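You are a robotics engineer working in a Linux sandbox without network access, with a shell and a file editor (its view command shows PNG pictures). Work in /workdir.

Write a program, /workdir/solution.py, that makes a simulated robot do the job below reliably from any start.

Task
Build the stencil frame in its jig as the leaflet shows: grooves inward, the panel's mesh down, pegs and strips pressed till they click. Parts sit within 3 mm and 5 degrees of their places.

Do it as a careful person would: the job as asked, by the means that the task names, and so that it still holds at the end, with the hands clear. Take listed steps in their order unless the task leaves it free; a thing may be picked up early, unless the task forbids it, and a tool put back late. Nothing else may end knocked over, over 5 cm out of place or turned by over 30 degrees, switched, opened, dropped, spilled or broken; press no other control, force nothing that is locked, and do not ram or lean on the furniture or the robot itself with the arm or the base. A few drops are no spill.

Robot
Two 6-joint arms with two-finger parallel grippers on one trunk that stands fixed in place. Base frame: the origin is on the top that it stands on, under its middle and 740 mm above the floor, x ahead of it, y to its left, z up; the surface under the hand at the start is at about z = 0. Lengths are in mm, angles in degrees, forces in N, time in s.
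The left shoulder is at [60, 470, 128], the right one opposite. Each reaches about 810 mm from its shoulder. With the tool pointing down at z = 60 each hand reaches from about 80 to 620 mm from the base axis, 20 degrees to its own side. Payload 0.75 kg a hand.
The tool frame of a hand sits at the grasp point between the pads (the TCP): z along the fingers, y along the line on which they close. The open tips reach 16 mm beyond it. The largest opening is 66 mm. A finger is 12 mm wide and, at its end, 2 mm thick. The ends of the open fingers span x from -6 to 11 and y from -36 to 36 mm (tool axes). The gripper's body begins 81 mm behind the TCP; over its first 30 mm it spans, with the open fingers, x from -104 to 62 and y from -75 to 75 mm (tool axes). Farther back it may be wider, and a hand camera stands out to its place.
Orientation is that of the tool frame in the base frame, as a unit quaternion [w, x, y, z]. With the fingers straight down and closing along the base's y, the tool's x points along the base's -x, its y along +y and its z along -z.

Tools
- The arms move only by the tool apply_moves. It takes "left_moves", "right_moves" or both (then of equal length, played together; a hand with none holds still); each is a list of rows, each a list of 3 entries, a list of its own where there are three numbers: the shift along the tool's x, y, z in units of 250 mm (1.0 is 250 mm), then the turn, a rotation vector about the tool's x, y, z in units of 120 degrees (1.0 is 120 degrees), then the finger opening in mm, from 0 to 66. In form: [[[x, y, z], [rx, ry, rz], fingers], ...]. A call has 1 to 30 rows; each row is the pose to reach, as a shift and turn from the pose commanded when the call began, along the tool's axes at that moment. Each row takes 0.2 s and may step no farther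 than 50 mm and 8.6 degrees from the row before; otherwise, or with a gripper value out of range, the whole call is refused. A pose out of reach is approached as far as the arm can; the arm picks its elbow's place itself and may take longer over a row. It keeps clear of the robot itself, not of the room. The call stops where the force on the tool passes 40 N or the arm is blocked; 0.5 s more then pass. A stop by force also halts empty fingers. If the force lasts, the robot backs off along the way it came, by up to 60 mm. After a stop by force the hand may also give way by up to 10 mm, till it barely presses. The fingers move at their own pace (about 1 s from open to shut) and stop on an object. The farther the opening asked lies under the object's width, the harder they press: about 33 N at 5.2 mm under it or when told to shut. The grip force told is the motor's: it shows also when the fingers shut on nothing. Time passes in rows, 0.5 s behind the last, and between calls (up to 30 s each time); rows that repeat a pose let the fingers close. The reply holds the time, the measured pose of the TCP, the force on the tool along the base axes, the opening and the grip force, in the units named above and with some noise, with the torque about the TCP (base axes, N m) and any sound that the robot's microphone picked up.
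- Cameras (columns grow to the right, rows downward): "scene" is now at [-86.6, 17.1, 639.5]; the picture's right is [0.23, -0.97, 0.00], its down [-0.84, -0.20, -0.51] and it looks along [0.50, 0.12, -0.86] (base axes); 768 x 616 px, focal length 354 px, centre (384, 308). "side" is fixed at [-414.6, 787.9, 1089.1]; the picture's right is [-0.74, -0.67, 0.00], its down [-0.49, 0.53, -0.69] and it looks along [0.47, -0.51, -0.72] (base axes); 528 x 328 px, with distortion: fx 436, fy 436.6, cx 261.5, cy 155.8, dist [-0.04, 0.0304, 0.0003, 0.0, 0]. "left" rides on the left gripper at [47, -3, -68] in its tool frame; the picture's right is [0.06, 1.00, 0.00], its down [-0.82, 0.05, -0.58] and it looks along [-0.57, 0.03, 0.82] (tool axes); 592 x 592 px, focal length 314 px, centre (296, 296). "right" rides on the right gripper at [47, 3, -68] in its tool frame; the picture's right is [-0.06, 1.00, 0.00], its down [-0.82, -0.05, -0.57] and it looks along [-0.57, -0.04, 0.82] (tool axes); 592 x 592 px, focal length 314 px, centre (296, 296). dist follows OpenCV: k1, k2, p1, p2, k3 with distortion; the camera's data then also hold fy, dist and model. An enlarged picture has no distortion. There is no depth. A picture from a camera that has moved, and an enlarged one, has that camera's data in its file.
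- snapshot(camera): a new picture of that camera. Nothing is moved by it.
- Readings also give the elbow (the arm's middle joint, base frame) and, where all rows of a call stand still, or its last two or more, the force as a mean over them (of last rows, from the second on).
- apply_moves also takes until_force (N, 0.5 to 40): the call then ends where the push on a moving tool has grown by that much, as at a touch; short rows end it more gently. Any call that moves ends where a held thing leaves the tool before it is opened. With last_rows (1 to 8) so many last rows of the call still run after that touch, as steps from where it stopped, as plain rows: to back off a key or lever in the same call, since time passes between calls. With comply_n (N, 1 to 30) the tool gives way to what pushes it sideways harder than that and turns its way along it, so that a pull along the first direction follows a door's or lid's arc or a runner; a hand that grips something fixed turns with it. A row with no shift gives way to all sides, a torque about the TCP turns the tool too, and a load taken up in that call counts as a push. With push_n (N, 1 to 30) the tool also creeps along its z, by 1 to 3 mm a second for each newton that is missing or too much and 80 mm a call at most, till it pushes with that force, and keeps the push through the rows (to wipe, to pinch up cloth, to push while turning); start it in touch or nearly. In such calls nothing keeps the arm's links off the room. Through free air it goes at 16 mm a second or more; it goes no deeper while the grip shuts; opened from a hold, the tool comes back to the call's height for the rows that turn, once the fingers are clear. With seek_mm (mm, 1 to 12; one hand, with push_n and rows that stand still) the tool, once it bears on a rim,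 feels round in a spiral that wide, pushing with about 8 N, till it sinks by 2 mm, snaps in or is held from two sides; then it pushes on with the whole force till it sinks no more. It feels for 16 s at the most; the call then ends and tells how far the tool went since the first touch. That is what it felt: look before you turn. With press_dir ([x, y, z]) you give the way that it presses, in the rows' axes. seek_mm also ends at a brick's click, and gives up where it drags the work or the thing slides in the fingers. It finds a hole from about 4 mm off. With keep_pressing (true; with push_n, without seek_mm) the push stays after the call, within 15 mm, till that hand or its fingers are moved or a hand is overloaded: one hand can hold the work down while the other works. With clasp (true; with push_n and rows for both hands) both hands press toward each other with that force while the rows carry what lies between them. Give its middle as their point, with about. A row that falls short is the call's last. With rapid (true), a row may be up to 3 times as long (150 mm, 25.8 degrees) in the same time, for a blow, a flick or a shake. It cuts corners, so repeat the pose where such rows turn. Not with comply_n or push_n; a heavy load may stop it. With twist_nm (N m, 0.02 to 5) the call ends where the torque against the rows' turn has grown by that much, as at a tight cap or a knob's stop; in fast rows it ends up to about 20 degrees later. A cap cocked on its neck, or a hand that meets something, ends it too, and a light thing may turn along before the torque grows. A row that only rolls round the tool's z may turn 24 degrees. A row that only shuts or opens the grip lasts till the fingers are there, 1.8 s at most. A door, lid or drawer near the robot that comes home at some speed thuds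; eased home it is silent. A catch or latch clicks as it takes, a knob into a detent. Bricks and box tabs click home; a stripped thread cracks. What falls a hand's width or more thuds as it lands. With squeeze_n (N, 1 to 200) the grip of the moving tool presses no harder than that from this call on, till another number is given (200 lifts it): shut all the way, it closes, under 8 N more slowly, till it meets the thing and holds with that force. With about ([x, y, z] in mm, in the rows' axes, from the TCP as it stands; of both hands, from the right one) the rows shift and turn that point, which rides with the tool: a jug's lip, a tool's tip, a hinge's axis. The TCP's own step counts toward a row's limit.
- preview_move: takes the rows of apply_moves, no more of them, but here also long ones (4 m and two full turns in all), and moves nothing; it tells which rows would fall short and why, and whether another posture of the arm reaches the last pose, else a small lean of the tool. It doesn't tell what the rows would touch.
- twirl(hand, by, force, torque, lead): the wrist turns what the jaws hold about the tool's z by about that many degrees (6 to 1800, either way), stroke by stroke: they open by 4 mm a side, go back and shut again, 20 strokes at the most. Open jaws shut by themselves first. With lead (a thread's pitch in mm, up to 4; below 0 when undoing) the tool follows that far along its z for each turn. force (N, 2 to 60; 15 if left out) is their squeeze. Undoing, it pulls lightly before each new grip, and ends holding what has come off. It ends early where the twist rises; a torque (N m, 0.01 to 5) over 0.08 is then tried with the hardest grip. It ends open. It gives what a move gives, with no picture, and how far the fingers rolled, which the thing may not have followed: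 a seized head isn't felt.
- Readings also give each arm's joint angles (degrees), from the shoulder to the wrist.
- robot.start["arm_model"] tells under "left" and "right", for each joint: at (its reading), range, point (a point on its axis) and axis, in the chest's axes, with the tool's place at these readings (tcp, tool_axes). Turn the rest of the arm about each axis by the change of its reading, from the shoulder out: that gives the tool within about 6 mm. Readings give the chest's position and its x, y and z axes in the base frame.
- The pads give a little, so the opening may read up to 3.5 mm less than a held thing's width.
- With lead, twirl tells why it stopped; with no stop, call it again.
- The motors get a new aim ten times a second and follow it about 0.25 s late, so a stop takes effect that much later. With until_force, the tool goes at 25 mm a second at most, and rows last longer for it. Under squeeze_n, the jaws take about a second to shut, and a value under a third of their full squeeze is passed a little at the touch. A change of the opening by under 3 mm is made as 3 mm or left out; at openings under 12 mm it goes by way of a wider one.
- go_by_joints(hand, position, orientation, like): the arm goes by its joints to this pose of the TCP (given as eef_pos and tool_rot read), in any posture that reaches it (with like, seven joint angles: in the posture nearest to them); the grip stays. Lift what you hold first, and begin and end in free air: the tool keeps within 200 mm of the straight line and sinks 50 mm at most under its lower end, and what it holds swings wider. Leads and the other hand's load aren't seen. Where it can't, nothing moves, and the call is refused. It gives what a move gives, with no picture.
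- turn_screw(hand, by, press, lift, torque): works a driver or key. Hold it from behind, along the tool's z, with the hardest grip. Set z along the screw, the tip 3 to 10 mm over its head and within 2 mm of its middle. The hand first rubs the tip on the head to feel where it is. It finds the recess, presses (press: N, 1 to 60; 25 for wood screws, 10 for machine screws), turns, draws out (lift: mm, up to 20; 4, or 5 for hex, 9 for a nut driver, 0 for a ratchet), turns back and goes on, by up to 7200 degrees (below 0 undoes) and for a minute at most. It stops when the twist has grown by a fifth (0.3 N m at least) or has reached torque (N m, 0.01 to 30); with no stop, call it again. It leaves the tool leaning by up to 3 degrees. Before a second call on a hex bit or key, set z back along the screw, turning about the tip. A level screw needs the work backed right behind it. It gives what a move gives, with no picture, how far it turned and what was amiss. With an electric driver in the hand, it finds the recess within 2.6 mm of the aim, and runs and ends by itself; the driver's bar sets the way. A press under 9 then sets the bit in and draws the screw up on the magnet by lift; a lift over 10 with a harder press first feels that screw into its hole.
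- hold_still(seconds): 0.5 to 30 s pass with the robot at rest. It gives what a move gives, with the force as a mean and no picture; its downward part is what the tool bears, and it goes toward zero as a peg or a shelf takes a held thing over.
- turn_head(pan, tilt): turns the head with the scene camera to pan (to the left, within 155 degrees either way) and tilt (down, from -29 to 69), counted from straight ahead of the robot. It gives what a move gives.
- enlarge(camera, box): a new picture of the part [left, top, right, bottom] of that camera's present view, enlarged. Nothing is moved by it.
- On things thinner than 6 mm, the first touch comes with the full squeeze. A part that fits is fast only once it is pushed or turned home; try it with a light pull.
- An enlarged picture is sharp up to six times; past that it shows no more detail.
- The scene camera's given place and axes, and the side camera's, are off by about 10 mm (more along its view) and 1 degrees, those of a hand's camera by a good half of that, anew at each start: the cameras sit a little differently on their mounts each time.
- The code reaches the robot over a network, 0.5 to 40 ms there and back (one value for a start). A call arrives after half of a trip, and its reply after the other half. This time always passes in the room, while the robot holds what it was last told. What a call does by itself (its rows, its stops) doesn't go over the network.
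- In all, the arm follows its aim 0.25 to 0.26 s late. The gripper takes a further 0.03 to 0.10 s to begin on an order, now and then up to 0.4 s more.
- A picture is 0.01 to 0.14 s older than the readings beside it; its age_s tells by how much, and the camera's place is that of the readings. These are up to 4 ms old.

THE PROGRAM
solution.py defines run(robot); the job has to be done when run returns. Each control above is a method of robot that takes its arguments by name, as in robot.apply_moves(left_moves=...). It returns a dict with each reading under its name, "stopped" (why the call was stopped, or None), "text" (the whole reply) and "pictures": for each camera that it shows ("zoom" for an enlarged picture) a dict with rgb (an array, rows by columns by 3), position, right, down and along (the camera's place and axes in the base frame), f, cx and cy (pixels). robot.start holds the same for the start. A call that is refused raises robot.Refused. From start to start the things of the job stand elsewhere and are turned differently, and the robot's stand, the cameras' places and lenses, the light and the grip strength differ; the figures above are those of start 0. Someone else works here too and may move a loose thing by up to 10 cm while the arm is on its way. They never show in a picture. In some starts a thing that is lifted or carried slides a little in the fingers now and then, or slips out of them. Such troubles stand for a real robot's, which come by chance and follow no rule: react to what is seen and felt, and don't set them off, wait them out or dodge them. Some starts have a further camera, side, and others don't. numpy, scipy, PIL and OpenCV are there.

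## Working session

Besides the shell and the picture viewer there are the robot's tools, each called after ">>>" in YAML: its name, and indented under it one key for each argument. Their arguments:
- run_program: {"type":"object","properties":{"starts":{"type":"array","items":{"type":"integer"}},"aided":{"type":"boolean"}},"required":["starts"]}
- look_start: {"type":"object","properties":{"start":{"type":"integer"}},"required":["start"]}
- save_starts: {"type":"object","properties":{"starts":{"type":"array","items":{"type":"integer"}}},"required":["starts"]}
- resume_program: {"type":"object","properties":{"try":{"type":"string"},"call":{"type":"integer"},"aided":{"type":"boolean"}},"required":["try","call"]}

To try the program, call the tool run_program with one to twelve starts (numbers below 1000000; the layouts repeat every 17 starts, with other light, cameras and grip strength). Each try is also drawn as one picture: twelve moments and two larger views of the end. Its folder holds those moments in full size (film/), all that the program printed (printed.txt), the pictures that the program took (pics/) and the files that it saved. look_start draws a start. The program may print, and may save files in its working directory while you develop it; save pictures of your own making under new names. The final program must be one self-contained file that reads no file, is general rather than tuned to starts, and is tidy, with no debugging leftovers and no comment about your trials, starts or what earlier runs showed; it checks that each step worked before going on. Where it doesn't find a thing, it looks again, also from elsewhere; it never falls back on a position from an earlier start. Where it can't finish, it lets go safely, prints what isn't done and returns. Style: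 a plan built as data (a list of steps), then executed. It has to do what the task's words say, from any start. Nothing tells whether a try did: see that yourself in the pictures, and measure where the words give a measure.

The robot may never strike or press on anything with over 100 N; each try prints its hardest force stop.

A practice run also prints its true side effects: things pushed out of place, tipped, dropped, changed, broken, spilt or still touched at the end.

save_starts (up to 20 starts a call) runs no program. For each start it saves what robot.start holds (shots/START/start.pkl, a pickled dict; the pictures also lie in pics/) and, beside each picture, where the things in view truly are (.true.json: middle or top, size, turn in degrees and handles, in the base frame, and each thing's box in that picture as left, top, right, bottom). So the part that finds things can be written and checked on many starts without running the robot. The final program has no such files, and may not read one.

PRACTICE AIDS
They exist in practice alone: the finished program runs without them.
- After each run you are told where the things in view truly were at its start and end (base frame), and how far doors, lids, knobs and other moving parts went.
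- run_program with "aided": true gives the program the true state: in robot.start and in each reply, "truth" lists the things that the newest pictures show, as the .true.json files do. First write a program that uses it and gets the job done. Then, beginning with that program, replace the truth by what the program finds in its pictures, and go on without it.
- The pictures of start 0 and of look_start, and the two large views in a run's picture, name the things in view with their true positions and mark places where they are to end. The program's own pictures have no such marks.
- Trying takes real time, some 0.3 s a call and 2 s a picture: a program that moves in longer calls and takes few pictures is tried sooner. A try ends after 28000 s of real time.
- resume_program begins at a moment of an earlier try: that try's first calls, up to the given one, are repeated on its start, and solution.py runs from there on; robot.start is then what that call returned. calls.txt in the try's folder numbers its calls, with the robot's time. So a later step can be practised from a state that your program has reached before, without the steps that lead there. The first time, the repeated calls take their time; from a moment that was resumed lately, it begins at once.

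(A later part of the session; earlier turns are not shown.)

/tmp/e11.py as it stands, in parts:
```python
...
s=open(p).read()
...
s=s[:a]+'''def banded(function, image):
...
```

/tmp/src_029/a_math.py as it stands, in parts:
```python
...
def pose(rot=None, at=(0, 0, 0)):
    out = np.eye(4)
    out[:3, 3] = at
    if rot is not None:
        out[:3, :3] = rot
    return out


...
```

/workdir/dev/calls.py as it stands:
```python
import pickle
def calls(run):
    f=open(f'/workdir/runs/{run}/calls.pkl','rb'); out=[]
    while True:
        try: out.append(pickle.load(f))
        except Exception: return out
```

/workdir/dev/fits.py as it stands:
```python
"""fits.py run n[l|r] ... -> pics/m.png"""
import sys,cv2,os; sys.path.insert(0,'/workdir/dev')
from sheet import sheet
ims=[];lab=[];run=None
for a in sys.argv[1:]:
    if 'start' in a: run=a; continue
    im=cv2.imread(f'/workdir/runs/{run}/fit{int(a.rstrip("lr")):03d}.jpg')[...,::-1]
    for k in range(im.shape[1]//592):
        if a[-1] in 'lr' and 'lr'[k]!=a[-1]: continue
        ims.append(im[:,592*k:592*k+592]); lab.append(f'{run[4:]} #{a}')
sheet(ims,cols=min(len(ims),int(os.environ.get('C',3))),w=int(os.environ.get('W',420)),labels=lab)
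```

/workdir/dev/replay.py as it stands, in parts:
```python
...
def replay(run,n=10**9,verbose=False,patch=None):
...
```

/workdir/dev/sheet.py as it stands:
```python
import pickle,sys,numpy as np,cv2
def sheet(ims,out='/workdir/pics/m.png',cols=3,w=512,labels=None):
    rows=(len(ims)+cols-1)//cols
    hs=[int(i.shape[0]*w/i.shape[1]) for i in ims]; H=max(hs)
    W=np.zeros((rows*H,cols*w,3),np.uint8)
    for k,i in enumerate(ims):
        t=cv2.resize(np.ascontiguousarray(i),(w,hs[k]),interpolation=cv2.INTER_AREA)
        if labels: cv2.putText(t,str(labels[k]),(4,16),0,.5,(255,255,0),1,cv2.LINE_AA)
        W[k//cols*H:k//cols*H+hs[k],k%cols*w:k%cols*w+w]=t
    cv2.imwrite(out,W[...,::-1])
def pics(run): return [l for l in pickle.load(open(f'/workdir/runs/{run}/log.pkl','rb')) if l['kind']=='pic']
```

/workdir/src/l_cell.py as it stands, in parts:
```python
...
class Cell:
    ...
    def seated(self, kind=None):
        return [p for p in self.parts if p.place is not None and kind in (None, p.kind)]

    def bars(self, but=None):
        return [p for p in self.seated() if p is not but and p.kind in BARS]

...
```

```bash
cd /workdir && cat src/n_watch.py; cat dev/truthlog.py
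```

```text
# ---------------------------------------------------------------- close looks with the hands' cameras

CAMERA_DOUBT = (0.6, 0.6, 0.6, 0.15, 0.15, 0.15)
IN_FINGERS = np.array([3, 0.5, 3, 3, 8, 1.5])       # how far a part may be from where it is thought to be held
ON_ITS_OWN = np.array([2, 2, 3, 4, 4, 3])           # the same for one that has been let go
CLEARLY_SEEN = {'long bar': 0.65, 'short bar': 0.65, 'panel': 0.65, 'strip': 0.65, 'peg': 0.6}


def place_of(cell, kind, index, makers=None):
    """A place, moved along with the bars that make it."""
    at = PLACES[kind][index]
    bars = [p for p in cell.bars() if p.kind in (makers or MADE_BY[kind])]
    if kind in SMALL:
        bars = [min(bars, key=lambda p: p.shape.distance(carry(inverse(p.pose), at[None, :3, 3]))[0])]
    steps = np.array([gap(at, bar.pose @ inverse(PLACES[bar.kind][bar.place]) @ at) for bar in bars] or [np.zeros(6)])
    step = steps.mean(0) * ON_THE_LEVEL
    if kind == 'short bar':
        step[5] = -math.degrees((steps[0, 0] - steps[1, 0]) / (bars[0].pose[1, 3] - bars[1].pose[1, 3]))
    return nudged(at, step)


class Look:
    """Pictures of one part by one or both hands, fitted together with the jig and the bars in it."""

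    def __init__(self, cell, part, hands, zoom=1):
        self.part, self.hands = part, hands
        self.views = [hand.picture(zoom if i else 1) for i, hand in enumerate(hands)]
        for hand, view in zip(hands, self.views):
            view.hiding += [(shape, inverse(view.camera) @ at, 2.0) for shape, at in cell.other(hand).gripper()]
        by_jig = np.abs(hands[0].tool[:2, 3]).max() < 170 and hands[0].tool[2, 3] < 125
        self.marks = [CORNERS, JIG] if by_jig else []
        self.bars = cell.bars(part) if by_jig else []
        self.others = [p.body for p in cell.lying(part) if p not in self.bars and norm(p.pose[:2, 3]) < 300]

    def arrange(self, x, guess, pivot, held):
        """The poses of the part, the cameras and the bars for some parameters."""
        count = 6 + 6 * len(self.views)
        cameras = [nudged(view.camera, step) for view, step in zip(self.views, x[6:count].reshape(-1, 6))]
        at = pivot @ nudged(ORIGIN, x[:6]) @ inverse(pivot) @ guess
        bars = [nudged(bar.pose, np.array([a, b, 0, 0, 0, c])) for bar, (a, b, c) in zip(self.bars, x[count:].reshape(-1, 3))]
        return cameras[0] @ inverse(self.views[0].camera) @ at if held else at, cameras, bars

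    def fit(self, guess, pivot, doubt, reach, held):
        """The share of the part's edges that are found near a guess, whether the jig is amiss, and the poses."""
        def layout(x):
            at, cameras, bars = self.arrange(x, guess, pivot, held)
            things = [(self.part.shape, at)] + [(b.shape, p) for b, p in zip(self.bars, bars)] + [(s, ORIGIN) for s in self.marks]
            entries = []
            for view, eye in zip(self.views, inverse(np.array(cameras))):
                seen = [(shape, eye @ p, 0.5) for shape, p in things + self.others]
                entries += [(view, *seen[i][:2], seen[:i] + seen[i + 1:] + view.hiding, 0 < i <= len(bars)) for i in range(len(things))]
            return entries

        x, _, traces = solve(layout, np.r_[doubt, CAMERA_DOUBT * len(self.views), (0.7, 0.7, 0.4) * len(self.bars)], reach)
        own = traces[::len(traces) // len(self.views)]
        rest = [t for t in traces if t not in own]
        say('    fit', x[:6], [(t.count, round(support([t]), 2)) for t in own], 'cam', np.abs(x[6:9]).max(), 'rest', sum(t.count for t in rest), support(rest), show(traces))
        amiss = sum(t.count for t in rest) > 100 and support(rest) < 0.25
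        return (support(own) * min(1, sum(t.count for t in own) / 30), amiss, *self.arrange(x, guess, pivot, held))

    def best(self, guesses, pivot, doubt, held):
        """Tries guesses till one fits well, and keeps what the best of them tells. Gives its score."""
        fits = []
        for guess, reach in guesses:
            fits.append(self.fit(guess, pivot, doubt, reach, held))
            if fits[-1][0] > CLEARLY_SEEN[self.part.kind]:
                break
        score, self.jig_amiss, at, cameras, bars = max(fits, key=lambda fit: fit[0])
        self.frames = {hand: view.camera @ inverse(camera) for hand, view, camera in zip(self.hands, self.views, cameras)}
        if score > SURE[self.part.kind] * 0.8:
            self.part.pose = at
            for bar, found in zip(self.bars, () if self.jig_amiss else bars):
                bar.pose = found
        return score

    def check_jig(self):
        if self.jig_amiss:
            raise Trouble('the jig is not where it was')


def watch_held(cell, hand, helper=None, grips=(), zoom=1):
    """Measures how a part lies in the fingers. Gives, for each hand, the move from true poses to those to send it to."""
    part = hand.held
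    look = Look(cell, part, [hand] + [helper] * bool(helper), zoom)
    pivot = hand.tool @ pose(at=PINCH)
    guesses = [(hand.tool @ inverse(grip), 2.5) for grip in (hand.grip, *grips)]
    guesses += [(guesses[0][0] @ pose(rot_x(180), 9 * UP), 2.5)] * (part.kind == 'strip' and helper is not None)      # the other way up
    guesses += [(pivot @ pose(rot_y(angle)) @ inverse(pivot) @ guesses[0][0], 6) for angle in (0, 14, -14, 30, -30)]
    if look.best(guesses, pivot, IN_FINGERS, True) <= SURE[part.kind] * 0.8:
        raise Trouble(f'the {part.kind} is not in the fingers as it should be')
    hand.grip = inverse(look.frames[hand] @ part.pose) @ hand.tool
    look.check_jig()
    return look.frames


def watch_seated(cell, part, hands):
    """Measures where a part has come to lie in the frame."""
    guesses = [(part.pose, 2.5), (part.pose, 6), (shifted(part.pose, 6 * UP), 8)]
    look = Look(cell, part, hands)
    if look.best(guesses, part.pose, ON_ITS_OWN, False) <= SURE[part.kind] * 0.8:
        raise Trouble(f'the {part.kind} is not to be seen in its place')
    look.check_jig()


def gauge_frame(cell, view):
    """Measures how the pegged frame, and the panel in it, lie in the jig."""
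    def bodies(x):
        frame, panel = (pose(rot_z(yaw), (a, b, 0)) for a, b, yaw in x[:6].reshape(2, 3))
        return [(p.shape, (panel if p.kind == 'panel' else frame) @ PLACES[p.kind][p.place]) for p in cell.seated()] + STATION[:2]

    def layout(x):
        eye = inverse(nudged(view.camera, x[6:]))
        seen = [(shape, eye @ at, 0.5) for shape, at in bodies(x)]
        return [(view, shape, at, seen[:i] + seen[i + 1:], shape.colour == 'wood')
                for i, (shape, at, _) in enumerate(seen) if shape is not SHAPES['peg']]

    for part, (_, at) in zip(cell.seated(), bodies(solve(layout, (1.5, 1.5, 0.5, 2, 2, 0.7, *CAMERA_DOUBT), 3)[0])):
        part.pose = at


def made_out(cell, part, view):
    """A loose part as a close view shows it. From above a strip looks the same either way up; the head's view tells."""
    bodies, ground = cell.bodies(part), cell.ground(part)
    seen = rated(part.kind, part.pose, [view], bodies, 4, ground)
    if part.kind in SMALL or part.kind in BARS and seen.score < 0.75:
        seen = best_of(part.kind, [seen.pose] + other_lies(part, view, bodies), [view], bodies, ground, cell.overview)
    return or_freely(seen, part.pose, [view], bodies, 4, ground)


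def watch_lying(cell, hand, part):
    """Measures from close by where a loose part lies. Tells whether it could be made out."""
    view = hand.picture()
    cell.sight(hand, [view], 2.5)
    seen = made_out(cell, part, view)
    say('    lying', part.kind, gap(part.pose, seen.pose), seen.score, show(fit_pose(part.shape, seen.pose, [view], cell.bodies(part), .3, [.01] * 6)[1]))
    if not cell.bears_out(seen, part):
        return False
    part.pose = min(seen.pose @ alike(part.kind), key=lambda at: norm(gap(at, part.pose)[3:]))
    return True


def viewpoints(cell, helper, hand, point):
    """Postures, the best first, from which one hand's camera sees a point under the other hand from the side."""
    rng, count = np.random.default_rng(3), 6000
    cameras = np.tile(ORIGIN, (count, 1, 1))
    cameras[:, :3, :3] = (rotations(2, rng.uniform(0, 360, count)) @ rotations(1, rng.uniform(108, 155, count))
                          @ rotations(2, rng.uniform(0, 360, count)))
    sight, reach, tool, room = cameras[:, :3, 2], rng.uniform(150, 450, count), hand.tool, cell.room()
    cameras[:, :3, 3] = point - sight * reach[:, None]
    postures = helper.arm.joints(cameras @ inverse(helper.arm.mount))
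    own = unit(point - (tool @ hand.arm.mount)[:3, 3])
    costs = reach / 90 + 4 * (sight @ own) ** 2 - 1.5 * sight[:, 2] + np.where(joint_room(postures) > 8, 0, np.inf)
    ranking = np.argsort(costs + np.abs(postures - helper.q).max(1) / 150)[:np.isfinite(costs).sum()]
    shapes = [shape for shape, _ in hand.gripper()]
    bodies = cell.beside(helper) + [(shape, tool @ back(way)) for shape in shapes for way in (-10, STAND_BACK)]
    marks = carry(inverse(tool), point + np.array([(x, y, z) for x in (-4, 4) for y in (-4, 4) for z in (-5, 6)]))

    def in_sight(i):
        return hand.held.kind not in SMALL or not any(shape.hides(marks, carry(inverse(tool), cameras[i, :3, 3]), 1).any() for shape in shapes)

    for first in range(0, len(ranking), 100):
        order = ranking[first:first + 100]
        order = order[(room.for_travel(helper, postures[order], bodies).min(0) > 28) & (arms_apart(helper, postures[order], hand, hand.q) > 140)]
        yield from postures[list(itertools.islice(filter(in_sight, order), 1))]


def stand_by(cell, hand, point):
    """Brings the other hand to where it can watch a point under a hand. Gives the hands that can see it."""
    helper = cell.other(hand)
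    helper.asked = WIDE
    for posture in itertools.islice(viewpoints(cell, helper, hand, point), 3):
        with contextlib.suppress(Trouble):
            cell.travel(helper, posture, 3)
            say('    helper', norm(point - (helper.tool @ helper.arm.mount)[:3, 3]))
            return [hand, helper]
    say('    NO HELPER')
    if np.abs(helper.q - cell.parked(helper)).max() > 4:
        cell.travel(helper, cell.parked(helper))
    return [hand]
"""truthlog.py RUN WORD a b: changes of the true places in an aided run."""
import pickle,sys
f=open(f'/workdir/runs/{sys.argv[1]}/calls.pkl','rb'); i=0; seen=set()
while True:
    try: n,k,r=pickle.load(f)
    except Exception: break
    if isinstance(r,dict):
        if int(sys.argv[3])<=i<=int(sys.argv[4]):
            now=[(t['name'].split()[0],*[round(x,1) for x in t['centre']],t['yaw'],t['tilt']) for t in r.get('truth') or [] if any(w in t['name'] for w in sys.argv[2].split(',')) and abs(t['centre'][0]-370)<100 and t['centre'][2]>20]
            new=[x for x in now if x not in seen]
            if new: print(i,n[:5],*new)
            if now: seen=set(now)
        i+=1
```

```bash
cd /workdir && python3 dev/truthlog.py 033_start156 panel,bar,jig,peg 0 530 | cut -c1-260 | tail -50; C=3 W=560 python3 dev/fits.py 033_start156 50l 50r 51r
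```

```text
441 apply ('short', 370.0, 143.0, 33.0, 180.0, 0)
442 apply ('short', 370.0, 143.0, 33.0, -180.0, 0) ('long', 287.0, 30.0, 34.0, -90.0, 0) ('short', 370.0, -83.0, 34.0, 0.0, 0) ('corner', 287.0, -83.0, 46.0, -126.0, 1)
443 apply ('long', 287.0, 30.0, 33.0, -90.0, 0) ('short', 370.0, -83.0, 33.0, 0.0, 0) ('corner', 287.0, -83.0, 45.0, -126.0, 1)
449 apply ('corner', 287.0, -83.0, 40.0, -126.0, 1)
453 apply ('frame', 370.0, 30.0, 21.0, -90.0, 0)
460 apply ('stencil', 371.0, 29.0, 191.0, 90.0, 1)
461 apply ('stencil', 370.0, 31.0, 70.0, 90.0, 1)
462 apply ('stencil', 370.0, 29.0, 53.0, 90.0, 1)
467 apply ('stencil', 369.0, 29.0, 45.0, 90.0, 0)
468 apply ('short', 370.0, 142.0, 33.0, 180.0, 0) ('short', 370.0, -84.0, 33.0, 0.0, 0) ('stencil', 370.0, 29.0, 46.0, 90.0, 0)
469 apply ('stencil', 369.0, 28.0, 49.0, 90.0, 1)
470 apply ('stencil', 369.0, 28.0, 43.0, 90.0, 3)
471 apply ('stencil', 370.0, 29.0, 43.0, 90.0, 3)
474 apply ('stencil', 369.0, 30.0, 54.0, 90.0, 3)
477 apply ('stencil', 370.0, 29.0, 49.0, 90.0, 0)
478 apply ('stencil', 369.0, 29.0, 50.0, 90.0, 1)
479 apply ('stencil', 369.0, 28.0, 48.0, 89.0, 1)
480 apply ('stencil', 368.0, 28.0, 56.0, 89.0, 1)
483 apply ('stencil', 370.0, 28.0, 48.0, 89.0, 0)
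484 apply ('stencil', 370.0, 28.0, 49.0, 89.0, 0)
485 apply ('stencil', 370.0, 28.0, 51.0, 89.0, 1)
486 apply ('stencil', 370.0, 27.0, 48.0, 89.0, 1)
487 apply ('stencil', 371.0, 27.0, 57.0, 89.0, 1)
490 apply ('stencil', 372.0, 27.0, 51.0, 89.0, 0)
492 apply ('stencil', 371.0, 27.0, 48.0, 89.0, 2) ('corner', 287.0, -83.0, 40.0, -126.0, 0)
493 apply ('stencil', 371.0, 26.0, 59.0, 89.0, 1)
496 apply ('stencil', 371.0, 29.0, 49.0, 89.0, 0)
497 apply ('stencil', 370.0, 27.0, 49.0, 89.0, 1)
498 apply ('stencil', 371.0, 28.0, 48.0, 89.0, 0)
499 apply ('stencil', 371.0, 28.0, 50.0, 89.0, 0)
500 apply ('stencil', 371.0, 28.0, 47.0, 89.0, 1)
501 apply ('stencil', 371.0, 28.0, 56.0, 89.0, 1)
504 apply ('stencil', 372.0, 26.0, 52.0, 89.0, 1)
505 apply ('stencil', 371.0, 26.0, 51.0, 88.0, 1)
506 apply ('stencil', 371.0, 27.0, 50.0, 88.0, 0)
507 apply ('stencil', 371.0, 27.0, 50.0, 88.0, 1)
508 apply ('stencil', 372.0, 28.0, 48.0, 88.0, 1)
509 apply ('stencil', 372.0, 28.0, 57.0, 89.0, 0)
512 apply ('stencil', 371.0, 29.0, 50.0, 88.0, 0)
513 apply ('stencil', 372.0, 29.0, 50.0, 89.0, 0)
514 apply ('stencil', 372.0, 29.0, 52.0, 89.0, 1)
515 apply ('stencil', 372.0, 29.0, 48.0, 89.0, 0)
516 apply ('stencil', 372.0, 28.0, 48.0, 89.0, 0)
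517 apply ('long', 453.0, 29.0, 33.0, 90.0, 0) ('short', 370.0, 143.0, 33.0, 180.0, 0) ('long', 287.0, 29.0, 33.0, -90.0, 0) ('stencil', 372.0, 29.0, 46.0, 89.0, 2) ('corner', 287.0, -84.0, 40.0, -126.0, 0) ('corner', 453.0, 142.0, 40.0, 88.0, 0) ('corner', 45
518 apply ('short', 370.0, 142.0, 33.0, 180.0, 0) ('stencil', 372.0, 29.0, 47.0, 89.0, 1)
521 apply ('stencil', 372.0, 29.0, 55.0, 89.0, 0)
524 apply ('stencil', 372.0, 28.0, 51.0, 89.0, 0)
525 apply ('stencil', 372.0, 27.0, 48.0, 88.0, 0)
526 apply ('stencil', 372.0, 27.0, 57.0, 88.0, 0)
529 apply ('stencil', 372.0, 27.0, 56.0, 88.0, 1)
```

View /workdir/pics/m.png

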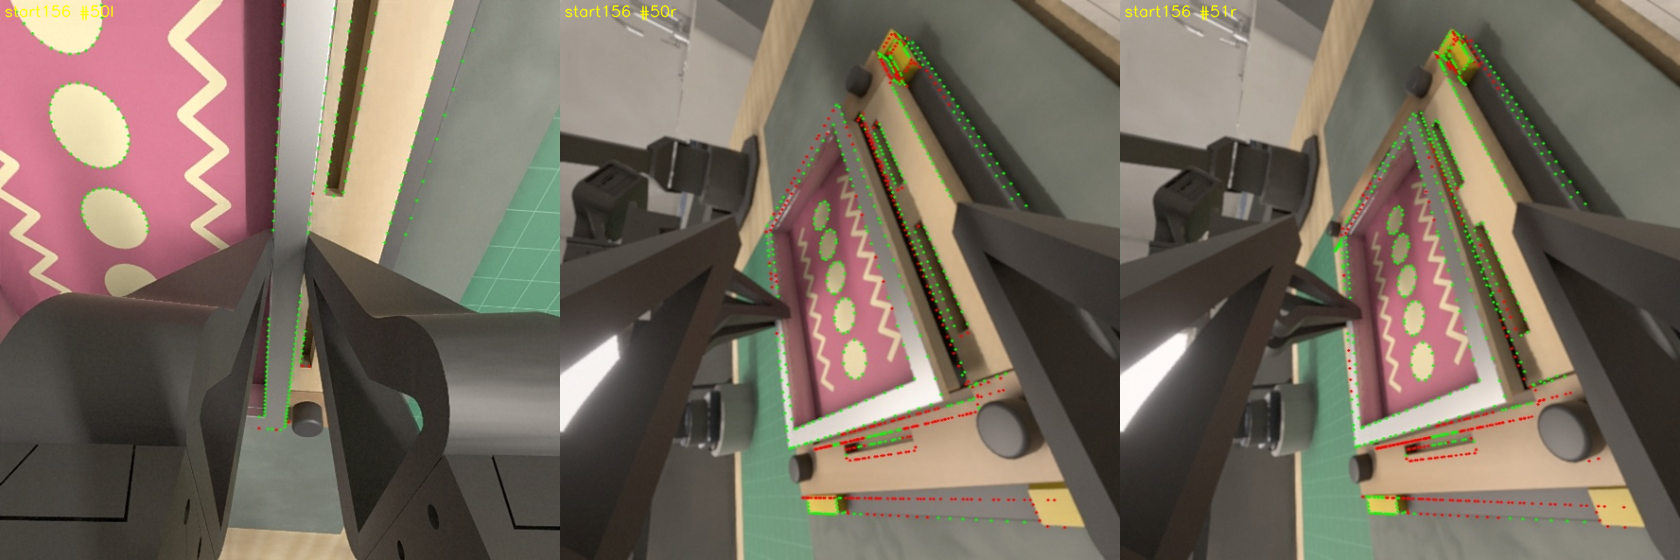

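```bash
cd /workdir && cat src/c_parts.py
```

```text
# ---------------------------------------------------------------- the kit and the gripper

SLOT_Y = 5.05       # a bar's slots lie this far from its middle, on the side of its groove
FLOOR = 23.0        # height of the jig's floor
BOARD_TOP = 9.0


def slot(x):
    return block(x - 30.5, x + 30.5, SLOT_Y - 3.1, SLOT_Y + 3.1, 0, 10)


def make_long_bar():
    return Shape([block(-130, 130, -17, 17, -10, 0), block(-95, 95, -17, 17, 0, 5), block(-95, 95, -17, 12, 5, 10)],
                 [slot(-45), slot(45)], [rim(x, 0, 0, 4.5, 1, -1, count=24) for x in (-113, 113)], 'wood')


def make_short_bar():
    return Shape([block(-65.3, 65.3, -17, 17, -10, 0), block(-100, 100, -17, 17, 0, 5), block(-100, 100, -17, 12, 5, 10),
                  block(71, 100, 12, 17, 5, 10), block(-100, -71, 12, 17, 5, 10)],
                 [slot(0)], [rim(x, 0, 10, 4.5, 1, -1, count=24) for x in (-83, 83)], 'wood')


def make_panel():
    def ring(x, y, z0, z1, **how):
        return [block(-x, x, 59, y, z0, z1, **how), block(-x, x, -y, -59, z0, z1, **how),
                block(89, x, -59, 59, z0, z1, **how), block(-x, -89, -59, 59, z0, z1, **how)]
    metal = ring(99.5, 69.5, 5.5, 10, bevel=0.5) + ring(95, 65, -10, 5.5)
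    shape = Shape(metal + [block(-89, 89, -59, 59, -10, -8.4)], step=3, motley=metal)
    printed_dots = [rim(30.26 * i, 0, -8.4, 11.78, 1, 0, count=30) for i in range(-2, 3)]
    shape.edges = np.vstack([shape.edges[shape.edges[:, 2] > 9]] + printed_dots)       # the walls mirror their surroundings
    return shape


def make_peg():
    return Shape([drum(0, 0, 9, 3, 15), drum(0, 0, 3.9, -13, 3), drum(0, 0, 2.7, -15, -13, 3.9)], [],
                 [rim(0, 0, 15, 9, 1, bevel=2.0), rim(0, 0, 3, 9, -1), rim(0, 0, -15, 2.7, -1, count=16),
                  flank(9, 3.5, 12.5), flank(3.9, -12.5, 2.5)], 'black')


def make_strip():
    tip = Solid(outline(-28.8, 28.8, -1.85, 1.85, -8.5), outline(-30, 30, -2.6, 2.6, -6.8))
    return Shape([block(-34, 34, -11.5, 11.5, 0.5, 8.5, bevel=1.0), block(-30, 30, -2.6, 2.6, -6.8, 0.5), tip],
                 colour='blue', step=1.5)


def make_corners():
    def profile(inner, outer):
        return [(inner, FLOOR), (outer, FLOOR), (outer, 32), (inner + 3, 32), (inner, 27.8)]
    solids = []
    for mirror in itertools.product((1, -1), (1, -1), (1,)):
        solids.append(Solid(*[np.array([(x, y, z) for x, z in profile(131, 144.2)]) * mirror for y in (69.9, 114.1)]))
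        solids.append(Solid(*[np.array([(x, y, z) for y, z in profile(101, 114.1)]) * mirror for x in (100, 130.2)]))
    return Shape(solids, colour='yellow', step=3)


def make_racks():
    return Shape([block(x - 36, x + 36, y - 9, y + 9, BOARD_TOP, 19.5) for x, y in RACK_SLOTS]
                 + [block(191.5, 398.5, -149, -121, BOARD_TOP, 22.6)],
                 [block(x - 31.2, x + 31.2, y - 3.2, y + 3.2, 12, 19.5) for x, y in RACK_SLOTS], [], 'wood', step=4)


def make_fingers(opening):
    """Both fingers in the tool's axes; only the straight ends have edges that are fitted."""
    sections = [(16, -1.45, 8.45, 0, 2.1), (-24, -15, 16.9, 3.6, 17.4), (-38, -20, 29, 4.5, 23), (-81, -25, 29, 5, 26)]
    solids = []
    for side in (1, -1):
        cuts = [np.array(outline(x0, x1, y0 + opening / 2, y1 + opening / 2, z)) * (1, side, 1)
                for z, x0, x1, y0, y1 in sections]
        solids += [Solid(cuts[i + 1], cuts[i], edged=i == 0) for i in range(3)]
        solids[-3].edges = solids[-3].edges[4:]
    return Shape(solids, colour='black', step=1.0)


@functools.lru_cache(maxsize=None)
def fingers_at(tenths):
    return make_fingers(tenths / 10)


RACK_SLOTS = list(itertools.product((235, 355), (-75, -28, 19)))
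SHAPES = {'long bar': make_long_bar(), 'short bar': make_short_bar(), 'panel': make_panel(),
          'peg': make_peg(), 'strip': make_strip()}
PLACES = {'long bar': [pose(rot_z(180), (0, 83.3, 33)), pose(at=(0, -83.3, 33))],
          'short bar': [pose(rot_z(90), (113, 0, 33)), pose(rot_z(-90), (-113, 0, 33))],
          'peg': [pose(at=(x, y, 40)) for x in (113, -113) for y in (83, -83)],
          'panel': [pose(at=(0, 0, 32.5))],
          'strip': [pose(at=(x, y, 42.5)) for x in (45, -45) for y in (83.3 - SLOT_Y, SLOT_Y - 83.3)]
          + [pose(rot_z(90), (x, 0, 42.5)) for x in (113 - SLOT_Y, SLOT_Y - 113)]}
CORNERS, RACKS = make_corners(), make_racks()
JIG = Shape([block(-146, 146, -116, 116, BOARD_TOP, FLOOR, bevel=0.8)], colour='dark', step=8)
BOARD = Shape([block(-440, 440, -165, 165, 0, BOARD_TOP, bevel=0.8)], step=12)
STATION = [(shape, ORIGIN) for shape in (CORNERS, JIG, RACKS, BOARD)]
LEAFLET = Solid(outline(-215, 215, 177, 380, 0), outline(-215, 215, 332, 380, 265), edged=False)
WALL = Solid(outline(-800, 800, 372, 400, 0), outline(-800, 800, 372, 400, 900), edged=False)
BACKDROP = Shape([LEAFLET, WALL], motley=[LEAFLET, WALL])
PALM = Shape([block(-22, 27, -76, 76, -112, -72), block(27, 63, -13, 13, -90, -58), block(-104, -22, -33, 33, -130, -81),
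              block(-36, 36, -36, 36, -230, -112)], step=50)
PEDESTALS = Shape([drum(0, 0, 56, 0, 60)] + [drum(60, y, radius, 0, top) for y in (-470, 470)
                                             for radius, top in ((120, 10), (80, 78), (42, 170))], colour='black')
POLE = Shape([drum(-20, 0, 55, 0, 900)])
KEEP_OUT = Shape([drum(0, 0, 107, 0, 67), drum(0, 0, 34, 0, 153)])      # what an arm shuns round its own foot
```

```bash
cd /workdir && cat dev/replay.py; cat > /tmp/t1.py <<'E'
import sys; sys.path.insert(0,'/workdir/dev')
from replay import replay
import numpy as np
np.set_printoptions(precision=2,suppress=True)
G,F=replay('033_start156',467)
cell=F['run']['cell']
for p in cell.seated():
    print(p.kind,p.place,G['gap'](G['PLACES'][p.kind][p.place],p.pose), p.pose[:3,3]-G['PLACES'][p.kind][p.place][:3,3])
print(G['place_of'](cell,'panel',0))
E
OMP_NUM_THREADS=1 timeout 560 python3 /tmp/t1.py 2>&1 | tail -20
```

```text
"""replay(run, n): runs the try's solution.py on the recorded replies till call n (or the end); gives its globals and frames."""
import sys,glob,os,json,pickle,cv2,numpy as np; sys.path.insert(0,'/workdir/dev')
from calls import calls
class Halt(BaseException): pass
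def replay(run,n=10**9,verbose=False,patch=None):
    C=calls(run); files=[f for f in sorted(glob.glob(f'/workdir/runs/{run}/pics/*.png'),key=lambda f:int(os.path.basename(f).split('_')[0])) if int(os.path.basename(f).split('_')[0])>0]
    src=open(f'/workdir/runs/{run}/solution.py').read().replace('run = _wrap(run)','')
    G={'__name__':'sol'}; exec(compile(src,f'/workdir/runs/{run}/solution.py','exec'),G)
    G['say']=(lambda *a:print(*[round(float(x),2) if isinstance(x,(float,np.floating)) else x for x in a])) if verbose else lambda *a:None
    G['show']=lambda *a:''; G['keep']=lambda *a:''
    if patch: patch(G)
    class R:
        Refused=RuntimeError; start=C[0][2]; i=0; n=0; k=0; clock=0
        def __getattr__(s,name):
            def call(**kw):
                if s.n>=n or s.i+1>=len(C): raise Halt
                s.i+=1; nm,kw0,rep=C[s.i]
                if nm!=name: print('DIVERGED at',s.i,nm,name); raise Halt
                if isinstance(rep,str): raise RuntimeError(rep)
                s.n+=1
                for cam,p in rep['pictures'].items():
                    while not files[s.k].endswith(f'_{cam}.png'): s.k+=1
                    p['rgb']=cv2.imread(files[s.k])[...,::-1].copy(); p['file']=files[s.k]; s.k+=1
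                return rep
            return call
    F={}
    try: G['run'](R())
    except BaseException as e:
        if not isinstance(e,Halt): print('raised',repr(e))
        tb=e.__traceback__
        while tb: F[tb.tb_frame.f_code.co_name]=tb.tb_frame.f_locals; tb=tb.tb_next
    return G,F
long bar 0 [-0.02 -0.37  0.    0.    0.    0.13] [-0.02 -0.37  0.  ]
long bar 1 [-0.57  0.42  0.    0.    0.   -0.01] [-0.57  0.42  0.  ]
short bar 1 [ 1.64  1.49  0.    0.    0.   -0.64] [1.64 1.49 0.  ]
short bar 0 [ 3.12  0.01  0.    0.    0.   -0.64] [3.12 0.01 0.  ]
peg 0 [  0.   0.   0.   0.   0. 180.] [0. 0. 0.]
peg 3 [0. 0. 0. 0. 0. 0.] [0. 0. 0.]
peg 2 [0. 0. 0. 0. 0. 0.] [0. 0. 0.]
peg 1 [  0.   0.   0.   0.   0. 135.] [0. 0. 0.]
[[ 1.    0.01  0.    1.09]
 [-0.01  1.    0.    0.39]
 [ 0.    0.    1.   32.5 ]
 [ 0.    0.    0.    1.  ]]
```

```bash
cd /workdir && cat src/d_fit.py
```

```text
# ---------------------------------------------------------------- fitting models to pictures

BOARD_COLOUR = (0.92, 1, 0.905)     # red, green and blue, in a light in which the pegs are grey


class View:
    """A picture, and the pose of its camera in the frame that things are fitted in."""

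    def __init__(self, picture, camera=None, hiding=(), tint=(1, 1, 1)):
        self.rgb, self.hiding, self.maps = picture['rgb'], list(hiding), {}
        self.f, self.centre = picture['f'], np.array([picture['cx'], picture['cy']]) - 0.5
        self.size = np.array(self.rgb.shape[1::-1])
        axes = np.c_[picture['right'], picture['down'], picture['along']]
        self.told = pose(Rotation.from_matrix(axes).as_matrix(), picture['position'])
        self.camera = self.told if camera is None else camera
        self.posture = None     # of the arm that carries the camera
        self.image = cv2.GaussianBlur(self.rgb / np.float32(tint), (0, 0), 0.8)

    @property
    def scale(self):
        """About how many pixels a millimetre on the table takes."""
        return self.f * max(-self.camera[2, 2], 0.5) / max(self.camera[2, 3] - 15, 50)

    def evidence(self, colour):
        """For each pixel, 1 where it surely shows a material, -1 where it surely doesn't."""
        if colour not in self.maps:
            self.maps[colour] = self.peg_evidence() if colour == 'black' else 2 * banded(functools.partial(likeness, colour), self.image) - 1
        return self.maps[colour]

    def peg_evidence(self):
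        """Pegs show by their grey; on the jig, which has their hue, by their sharp edges."""
        grey = greyness(self.image, self.scale)
        on_jig = cv2.dilate(np.uint8(outline_mask(self, JIG.solids, ORIGIN, 0, self.size)), disc(7)) > 0
        floor = on_jig & (cv2.erode(cv2.morphologyEx(grey, cv2.MORPH_CLOSE, disc(3)), disc(9)) > 0.5)
        level = cv2.GaussianBlur(np.log(self.image.mean(2) + 5), (0, 0), 0.7)
        slope = cv2.magnitude(cv2.Sobel(level, -1, 1, 0), cv2.Sobel(level, -1, 0, 1)) / 8 * floor
        edges = ramp(slope, 0.012, 0.03 + 2 * np.median(slope[floor]) if floor.any() else 1)
        enclosed = cv2.erode(cv2.morphologyEx(np.float32(edges), cv2.MORPH_CLOSE, disc(12 * self.scale)), disc(3))
        enclosed = cv2.morphologyEx(enclosed, cv2.MORPH_OPEN, disc(5 * self.scale))
        return np.where(on_jig, np.minimum(grey, 2 * enclosed - 1), grey)

    def project(self, local):
        """Pixels of points that are given in the camera's axes."""
        return local[..., :2] / np.maximum(local[..., 2:], 1.0) * self.f + self.centre

    def pixels(self, points):
        return self.project(carry(inverse(self.camera), points))

    def on_level(self, pixels, z):
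        """The points at height z that pixels show."""
        flat = (np.asarray(pixels) - self.centre) / self.f
        rays = flat @ self.camera[:3, :2].T + self.camera[:3, 2]
        return self.camera[:3, 3] + rays * (z - self.camera[2, 3]) / np.minimum(rays[..., 2:], -1e-3)

    def sample(self, pixels):
        pixels = pixels.astype(np.float32)
        return cv2.remap(self.image, pixels[..., 0], pixels[..., 1], cv2.INTER_LINEAR, borderMode=cv2.BORDER_REPLICATE)


def outline_mask(view, solids, at, low, size):
    """The pixels that some solids cover in a window of a view."""
    mask = np.zeros(size[::-1], np.uint8)
    seen = inverse(view.camera) @ at
    for solid in solids:
        local = carry(seen, solid.corners)
        if local[:, 2].max() > 5:
            pixels = np.clip(view.project(local) - low, -8000, 8000)
            cv2.fillConvexPoly(mask, cv2.convexHull((pixels * 8).round().astype(np.int32)), 1, shift=3)
    return mask > 0


def disc(width):
    side = max(int(width) | 1, 3)
    return cv2.getStructuringElement(cv2.MORPH_ELLIPSE, (side, side))


def ramp(value, low, high):
    return np.clip((value - low) / (high - low), 0, 1)


def likeness(colour, rgb):
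    """How well pixels match a material, from 0 to 1."""
    r, g, b = np.moveaxis(rgb, -1, 0) + 6.0
    if colour == 'blue':
        return ramp(b / r, 1.15, 1.6) * ramp(b / g, 1.02, 1.25)
    if colour == 'yellow':
        return ramp(g / b, 1.7, 2.4) * ramp(g / r, 0.68, 0.76)
    if colour == 'wood':
        return np.maximum(ramp(r / b, 1.08, 1.25) * ramp(r / g, 1.0, 1.06) * ramp(g / b, 0.95, 1.05), ramp(r, 225, 245))
    if colour == 'pink':
        return ramp(r / g, 1.5, 1.8) * ramp(b / g, 0.95, 1.15)
    if colour in ('black', 'dark'):
        return ramp(g, 200, 150) * ramp(np.hypot(r / g - 1, b / g - 1) - 0.13 * ramp(g, 85, 55), 0.32, 0.2)
    return np.ones_like(r)


def banded(function, image):
    """A function of each pixel, worked out band by band to save memory."""
    return np.concatenate([function(band) for band in np.array_split(image, 12)], -2)


def greyness(image, scale):
    """Evidence of the pegs' grey. Their sides mirror what they lie on, so a dark board colour tells nothing."""
    def hues(rgb):
        r, g, b = cv2.split(rgb + 2)
        u, v = r / g, b / g
        return g, cv2.magnitude(u - 1, v - 1), cv2.magnitude(u - BOARD_COLOUR[0], v - BOARD_COLOUR[2])

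    def for_and_against(rgb):
        g, tinge, off_board = hues(rgb)
        lit = ramp(g / level, 0.5, 0.72)
        return (ramp(off_board, 0.055, 0.09) * ramp(tinge, 0.22, 0.15) * ramp(g, 170, 130),
                np.max([ramp(tinge + 0.16 * lit, 0.38, 0.46), ramp(off_board, 0.07, 0.04) * lit, ramp(g, 150, 190)], 0))

    image = cv2.GaussianBlur(image, (0, 0), 1.0)
    green, _, unlike = hues(image[::4, ::4])
    board = green[unlike < 0.03]
    level = float(np.median(board)) if len(board) > 300 else 95.0
    grey, other = banded(for_and_against, image)
    return cv2.morphologyEx(grey, cv2.MORPH_OPEN, disc(min(2.5 * scale, 7))) - other


class Trace:
    """The edges that a shape should show in a view, and the picture's edges near each of them."""

    def __init__(self, view, shape, seen, others, from_above=False, reach=1.5, most=220):
        self.view = view
        edges, eye = shape.edges, inverse(seen)[:3, 3]
        tangent, air, fill, bevel, side = edges[:, 3:6], edges[:, 6:9], edges[:, 9], edges[:, 10], edges[:, 11]
        sight = eye - edges[:, :3]
        across = np.cross(tangent, unit(sight))
        foreshort = norm(across, axis=1)
        across = unit(across)
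        toward = np.cross(across, tangent)
        facing = (toward * air).sum(1)
        across *= np.where(side != 0, side, np.where((across * air).sum(1) < 0, -1, 1))[:, None]
        contour = np.abs(facing) < fill
        lean = np.clip(bevel / np.maximum(norm(sight, axis=1) * foreshort, 1e-6), 0, 0.9)[:, None]
        crest = np.where(contour[:, None], across * np.sqrt(1 - lean ** 2) + toward * lean, air)
        point = edges[:, :3] + bevel[:, None] * crest
        local = carry(seen, point)
        pixel = view.project(local)
        ok = (contour | ((facing > fill) & (bevel * view.f < 4 * local[:, 2]))) & (foreshort > 0.3) & (local[:, 2] > 15)
        if from_above:      # edges that the sight grazes tell more of the camera's height than of where they lie
            ok &= np.abs(across[:, 2]) < 0.87
        index = np.flatnonzero(ok & ((pixel > 4) & (pixel < view.size - 5)).all(1))
        each = max(len(index) / (2 * most), 1)
        index = index[np.linspace(0, len(index) - 1, min(len(index), 2 * most)).astype(int)]
        index = index[~shape.hides(point[index], eye, -0.3 - 0.2 * min(bevel.max(), 1.5))]
        for other, other_seen, margin in others:
            back = inverse(other_seen)
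            there = carry(back, local[index])
            ray = unit(there - back[:3, 3])
            if len(index) and norm(np.cross(ray, other.centre - back[:3, 3]), axis=1).min() < other.radius + margin:
                index = index[~other.hides(there, back[:3, 3], margin)]
        self.expected = len(index) * each
        index = index[np.linspace(0, len(index) - 1, min(len(index), most)).astype(int)]
        self.index, self.point, self.contour = index, point[index], contour[index]
        self.count, self.trust = len(index), np.where(contour | (bevel == 0), 1, 0.3)[index]
        if self.count:
            pixel = pixel[index]
            along = unit(view.project(carry(seen, self.point + 0.1 * tangent[index])) - pixel)
            normal = np.c_[along[:, 1], -along[:, 0]]
            outward = view.project(carry(seen, self.point + 0.1 * across[index])) - pixel
            self.normal = normal * np.sign((normal * outward).sum(1))[:, None]
            self.pixel, self.scale = pixel, view.f / norm(local[index], axis=1)
            self._search(shape.colour, along, reach)

    def _search(self, colour, along, reach):
        """Up to three edges of the picture across each sample, with their merits."""
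        span = max(reach * np.median(self.scale), 3.5)
        pitch = max(1.0, span / 22)
        half = int(span / pitch) + 4
        steps = np.arange(-half, half + 1) * pitch
        grid = self.pixel[:, None] + self.normal[:, None] * steps[:, None]
        line = sum(self.view.sample(grid + along[:, None] * s) for s in (-2, 0, 2)) / 3
        slope = norm(line[:, 2:] - line[:, :-2], axis=2)
        like = likeness(colour, line)
        before, here, after = slope[:, 1:-3], slope[:, 2:-2], slope[:, 3:-1]
        inner, outer = np.maximum(like[:, :-6], like[:, 1:-5]), np.minimum(like[:, 6:], like[:, 5:-1])
        contrast = here / (line[:, 3:-3].mean(2) + 25)
        merit = contrast ** 2 / (contrast ** 2 + 0.06 ** 2) * (0.7 + 0.3 * ramp(contrast, 0, 0.5))
        merit *= 0.03 + np.where(self.contour[:, None], inner, np.maximum(inner, outer))
        if colour in ('blue', 'yellow'):
            merit *= np.where(self.contour[:, None], 1 - 0.6 * outer, 1)
        merit *= (here >= before) & (here > after)
        best = np.argsort(-merit, axis=1)[:, :3]
        rows = np.arange(self.count)[:, None]
        fine = 0.5 * (before - after) / np.minimum(before - 2 * here + after, -1e-6)
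        self.offset = steps[3:-3][best] + np.clip(fine[rows, best], -0.5, 0.5) * pitch
        self.merit = merit[rows, best]

    def moved(self, seen):
        """How far, in pixels, each sample moves across its edge if the shape is seen so."""
        return ((self.view.project(carry(seen, self.point)) - self.pixel) * self.normal).sum(1)

    def match(self, moved, spread):
        """Residual, weight and support of each sample for a tolerance in mm."""
        sigma = np.maximum(spread * self.scale, 0.6)[:, None]
        miss = self.offset - moved[:, None]
        belief = self.merit * np.exp(-0.5 * (miss / sigma) ** 2)
        total = belief.sum(1)
        return (belief * miss).sum(1) / (total + 1e-9), self.trust * total / (total + 0.15) / sigma[:, 0] ** 2, belief.max(1)


def solve(layout, sigma, reach, finest=0.2, start=None, prior=None):
    """Finds the parameters for which the edges of some shapes lie on those of the pictures.

    layout(x) lists (view, shape, pose of the shape in the camera, others that may hide it);
    sigma is how far each parameter is expected from 0; prior(x) gives further residuals.
    Returns the parameters, their covariance and each entry's share of edges found.
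    """
    sigma = np.asarray(sigma, float)
    x = np.zeros(len(sigma)) if start is None else np.array(start, float)
    probes = np.diag(np.minimum(sigma, 0.05))
    spread, normal = max(reach / 2, finest), np.diag(sigma ** -2.0)
    while True:
        traces = [Trace(*entry, reach=2.5 * spread) for entry in layout(x)]
        live = [i for i, t in enumerate(traces) if t.count]
        if not live:
            return x, np.diag(sigma ** 2), traces
        tried = [layout(x + d) for d in probes]
        slopes = [np.array([traces[i].moved(t[i][2]) for t in tried]).T / probes.diagonal() for i in live]
        if prior is not None:
            rest = prior(x)
            bend = np.array([prior(x + d) - rest for d in probes]).T / probes.diagonal()
        step = np.zeros(len(x))
        for _ in range(5):
            normal, pull = np.diag(sigma ** -2.0), -(x + step) / sigma ** 2
            if prior is not None:
                normal, pull = normal + bend.T @ bend, pull - bend.T @ (rest + bend @ step)
            for i, slope in zip(live, slopes):
                miss, weight, _ = traces[i].match(slope @ step, spread)
                weight = weight * max(0.5, min(spread, 4.0))
                normal, pull = normal + slope.T @ (slope * weight[:, None]), pull + slope.T @ (weight * miss)
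            step += np.linalg.solve(normal, pull)
        x = x + step
        if spread <= finest:
            break
        spread = max(spread * 0.6, finest)
    traces = [Trace(*entry) for entry in layout(x)]
    return x, np.linalg.inv(normal), traces


def support(traces, spread=0.4):
    """The share of the expected edges that the pictures show."""
    found = [t.match(np.zeros(t.count), spread)[2] for t in traces if t.count]
    return float(np.concatenate(found).mean()) if found else 0.0
```

```bash
cd /workdir && cat > /tmp/t1.py <<'E'
import sys; sys.path.insert(0,'/workdir/dev')
from replay import replay
import numpy as np
np.set_printoptions(precision=1,suppress=True,linewidth=200)
def patch(G):
    L=G['Look']; old=L.best; oi=L.__init__
    def init(s,cell,*a,**k):
        s.cell=cell; oi(s,cell,*a,**k)
    def best(s,*a):
        r=old(s,*a)
        if s.bars: print(s.cell.robot.n,s.part.kind,len(s.views),[ (b.kind[0]+str(b.place), G['gap'](G['PLACES'][b.kind][b.place],b.pose)[[0,1,5]]) for b in s.cell.bars()])
        return r
    L.best=best; L.__init__=init
G,F=replay('033_start156',530,patch=patch)
E
OMP_NUM_THREADS=1 timeout 560 python3 /tmp/t1.py 2>&1 | sed 's/array//g' | tail -50;  python3 dev/truthlog.py 033_start156 bar 150 450 | cut -c1-200 | awk 'NR%3==0' | tail -32
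```

```text
117 long bar 2 [('l1', ([ 0.36, -0.42,  0.04]))]
123 long bar 2 [('l1', ([ 0.36, -0.42,  0.04]))]
130 long bar 2 [('l0', ([0.49, 0.04, 0.19])), ('l1', ([ 0.36, -0.42,  0.04]))]
147 short bar 2 [('l0', ([ 0.33, -0.22,  0.  ])), ('l1', ([ 0.12, -0.29, -0.11]))]
154 short bar 2 [('l0', ([ 0.26, -0.29,  0.06])), ('l1', ([-0.31, -0.63, -0.24]))]
166 short bar 2 [('l0', ([ 0.12, -0.25, -0.05])), ('l1', ([-0.8 , -0.54, -0.19])), ('s0', ([ 0.29, -0.73, -0.26]))]
179 short bar 2 [('l0', ([ 0.12, -0.25, -0.05])), ('l1', ([-0.84, -0.45, -0.12])), ('s0', ([ 0.29, -0.73, -0.26]))]
186 short bar 2 [('l0', ([ 0.12, -0.25, -0.05])), ('l1', ([-0.46, -0.35, -0.11])), ('s0', ([ 0.29, -0.73, -0.26]))]
194 short bar 2 [('l0', ([ 0.09, -0.57,  0.11])), ('l1', ([-0.32, -0.62, -0.03])), ('s0', ([ 0.29, -0.73, -0.26]))]
200 short bar 2 [('l0', ([ 0.32, -0.72,  0.07])), ('l1', ([-0.44, -0.42, -0.12])), ('s0', ([ 0.29, -0.73, -0.26]))]
207 short bar 2 [('l0', ([ 0.21, -0.71, -0.17])), ('l1', ([-0.53, -0.42, -0.04])), ('s1', ([-0.42, -0.48, -0.35])), ('s0', ([ 0.29, -0.73, -0.26]))]
223 peg 2 [('l0', ([ 0.44, -0.24,  0.2 ])), ('l1', ([-0.09, -0.75, -0.13])), ('s1', ([-0.35, -0.67, -0.27])), ('s0', ([ 0.58, -0.87,  0.1 ]))]
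240 peg 2 [('l0', ([ 0.29, -0.31,  0.03])), ('l1', ([-0.12, -0.51, -0.1 ])), ('s1', ([-0.21, -0.67, -0.23])), ('s0', ([ 0.58, -0.87,  0.1 ]))]
247 peg 2 [('l0', ([ 0.26, -0.34,  0.01])), ('l1', ([ 0.01, -0.56,  0.09])), ('s1', ([-0.22, -0.67, -0.25])), ('s0', ([ 0.58, -0.87,  0.1 ]))]
252 peg 2 [('l0', ([ 0.15, -0.41,  0.07])), ('l1', ([ 0.08, -0.65,  0.18])), ('s1', ([-0.35, -1.77, -0.12])), ('s0', ([ 0.58, -0.87,  0.1 ]))]
259 peg 2 [('l0', ([ 0.13, -0.44,  0.09])), ('l1', ([ 0.04, -0.53,  0.24])), ('s1', ([-0.39, -1.87, -0.1 ])), ('s0', ([ 0.58, -0.87,  0.1 ]))]
266 peg 2 [('l0', ([ 0.08, -0.49,  0.07])), ('l1', ([-0.02, -0.42,  0.36])), ('s1', ([-0.39, -1.82, -0.11])), ('s0', ([ 0.58, -0.87,  0.1 ]))]
272 peg 2 [('l0', ([ 0.08, -0.48,  0.09])), ('l1', ([-0.04, -0.2 ,  0.33])), ('s1', ([-0.43, -1.85, -0.11])), ('s0', ([ 0.58, -0.87,  0.1 ]))]
282 peg 2 [('l0', ([ 0.14, -0.58,  0.06])), ('l1', ([ 0.03, -0.4 ,  0.42])), ('s1', ([-0.41, -1.93, -0.11])), ('s0', ([ 0.58, -0.87,  0.1 ]))]
334 peg 2 [('l0', ([ 0.14, -0.64, -0.06])), ('l1', ([-0.14, -0.71,  0.12])), ('s1', ([ 0.12, -0.19, -0.14])), ('s0', ([ 0.58, -0.87,  0.1 ]))]
377 peg 2 [('l0', ([-0.21, -0.3 , -0.11])), ('l1', ([-0.14, -0.71,  0.12])), ('s1', ([ 0.12, -0.19, -0.14])), ('s0', ([ 0.7 , -0.45,  0.1 ]))]
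407 peg 1 [('l0', ([-0.21, -0.3 , -0.11])), ('l1', ([ 0.46, -0.35,  0.27])), ('s1', ([ 0.12, -0.19, -0.14])), ('s0', ([0.3 , 0.12, 0.63]))]
428 peg 2 [('l0', ([-0.04,  0.03, -0.08])), ('l1', ([ 0.63,  0.57, -0.13])), ('s1', ([ 0.1 ,  0.72, -0.03])), ('s0', ([0.52, 0.46, 0.76]))]
433 peg 2 [('l0', ([ 0.16,  0.18, -0.2 ])), ('l1', ([ 1.12,  0.8 , -0.25])), ('s1', ([0.11, 1.11, 0.05])), ('s0', ([0.69, 0.13, 0.83]))]
466 panel 2 [('l0', ([-0.02, -0.37,  0.13])), ('l1', ([-0.57,  0.42, -0.01])), ('s1', ([ 1.64,  1.49, -0.64])), ('s0', ([ 3.12,  0.01, -0.64]))]
473 panel 2 [('l0', ([ 0.1 , -0.01, -0.  ])), ('l1', ([-0.41,  0.36, -0.11])), ('s1', ([ 1.19,  0.77, -0.89])), ('s0', ([ 3.77,  0.15, -1.39]))]
476 panel 2 [('l0', ([0.08, 0.04, 0.08])), ('l1', ([-0.24,  0.3 , -0.13])), ('s1', ([ 1.49,  1.07, -1.23])), ('s0', ([ 3.79,  0.18, -1.33]))]
482 panel 2 [('l0', ([0.04, 0.05, 0.06])), ('l1', ([-0.38,  0.28, -0.09])), ('s1', ([ 2.21,  1.62, -1.72])), ('s0', ([ 4.63,  0.05, -1.98]))]
489 panel 2 [('l0', ([0.04, 0.24, 0.06])), ('l1', ([-0.48,  0.26, -0.12])), ('s1', ([ 2.22,  1.81, -1.82])), ('s0', ([ 6.  , -0.03, -3.13]))]
495 panel 2 [('l0', ([0.13, 0.25, 0.06])), ('l1', ([-0.36,  0.32, -0.14])), ('s1', ([ 1.35,  3.96, -1.54])), ('s0', ([ 5.95, -0.06, -3.28]))]
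503 panel 2 [('l0', ([0.08, 0.29, 0.06])), ('l1', ([-0.29,  0.35, -0.14])), ('s1', ([ 0.81,  4.1 , -1.62])), ('s0', ([ 6.93, -0.27, -4.03]))]
511 panel 2 [('l0', ([0.08, 0.27, 0.06])), ('l1', ([-0.41,  0.34, -0.2 ])), ('s1', ([ 1.02,  4.18, -1.53])), ('s0', ([ 6.97, -0.5 , -4.13]))]
520 panel 2 [('l0', ([ 0.58, -0.11,  0.07])), ('l1', ([-0.58, -0.12, -0.12])), ('s1', ([ 0.68,  4.01, -1.88])), ('s0', ([ 7.16, -0.65, -4.24]))]
523 panel 2 [('l0', ([0.79, 0.29, 0.02])), ('l1', ([-0.33,  0.33, -0.14])), ('s1', ([ 0.66,  4.19, -1.73])), ('s0', ([ 7.28, -0.48, -4.68]))]
seat panel 1: a panel will not go in
530 panel 1 [('l0', ([0.79, 0.29, 0.02])), ('l1', ([-0.12,  0.29, -0.11])), ('s1', ([ 0.65,  4.19, -1.73])), ('s0', ([ 7.28, -0.48, -4.68]))]
152 apply ('short', 371.0, -84.0, 35.0, 0.0, 0)
160 apply ('short', 370.0, -82.0, 34.0, 0.0, 0)
163 apply ('short', 370.0, -83.0, 33.0, 0.0, 0)
189 apply ('short', 370.0, 143.0, 67.0, 180.0, 0)
196 apply ('short', 370.0, 144.0, 44.0, 180.0, 1)
201 apply ('short', 369.0, 143.0, 35.0, 180.0, 0)
249 apply ('short', 368.0, 143.0, 33.0, 180.0, 0)
287 apply ('long', 453.0, 30.0, 33.0, 90.0, 0) ('short', 370.0, -83.0, 33.0, 0.0, 0)
291 apply ('long', 453.0, 29.0, 33.0, 90.0, 0) ('short', 370.0, 143.0, 33.0, 180.0, 0)
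339 apply ('short', 369.0, 143.0, 33.0, -180.0, 0) ('short', 370.0, -83.0, 33.0, 0.0, 0)
382 apply ('short', 370.0, -83.0, 33.0, 1.0, 0)
386 apply ('short', 369.0, -83.0, 33.0, 1.0, 0)
398 apply ('short', 370.0, -84.0, 33.0, 1.0, 0)
441 apply ('short', 370.0, 143.0, 33.0, 180.0, 0)
```

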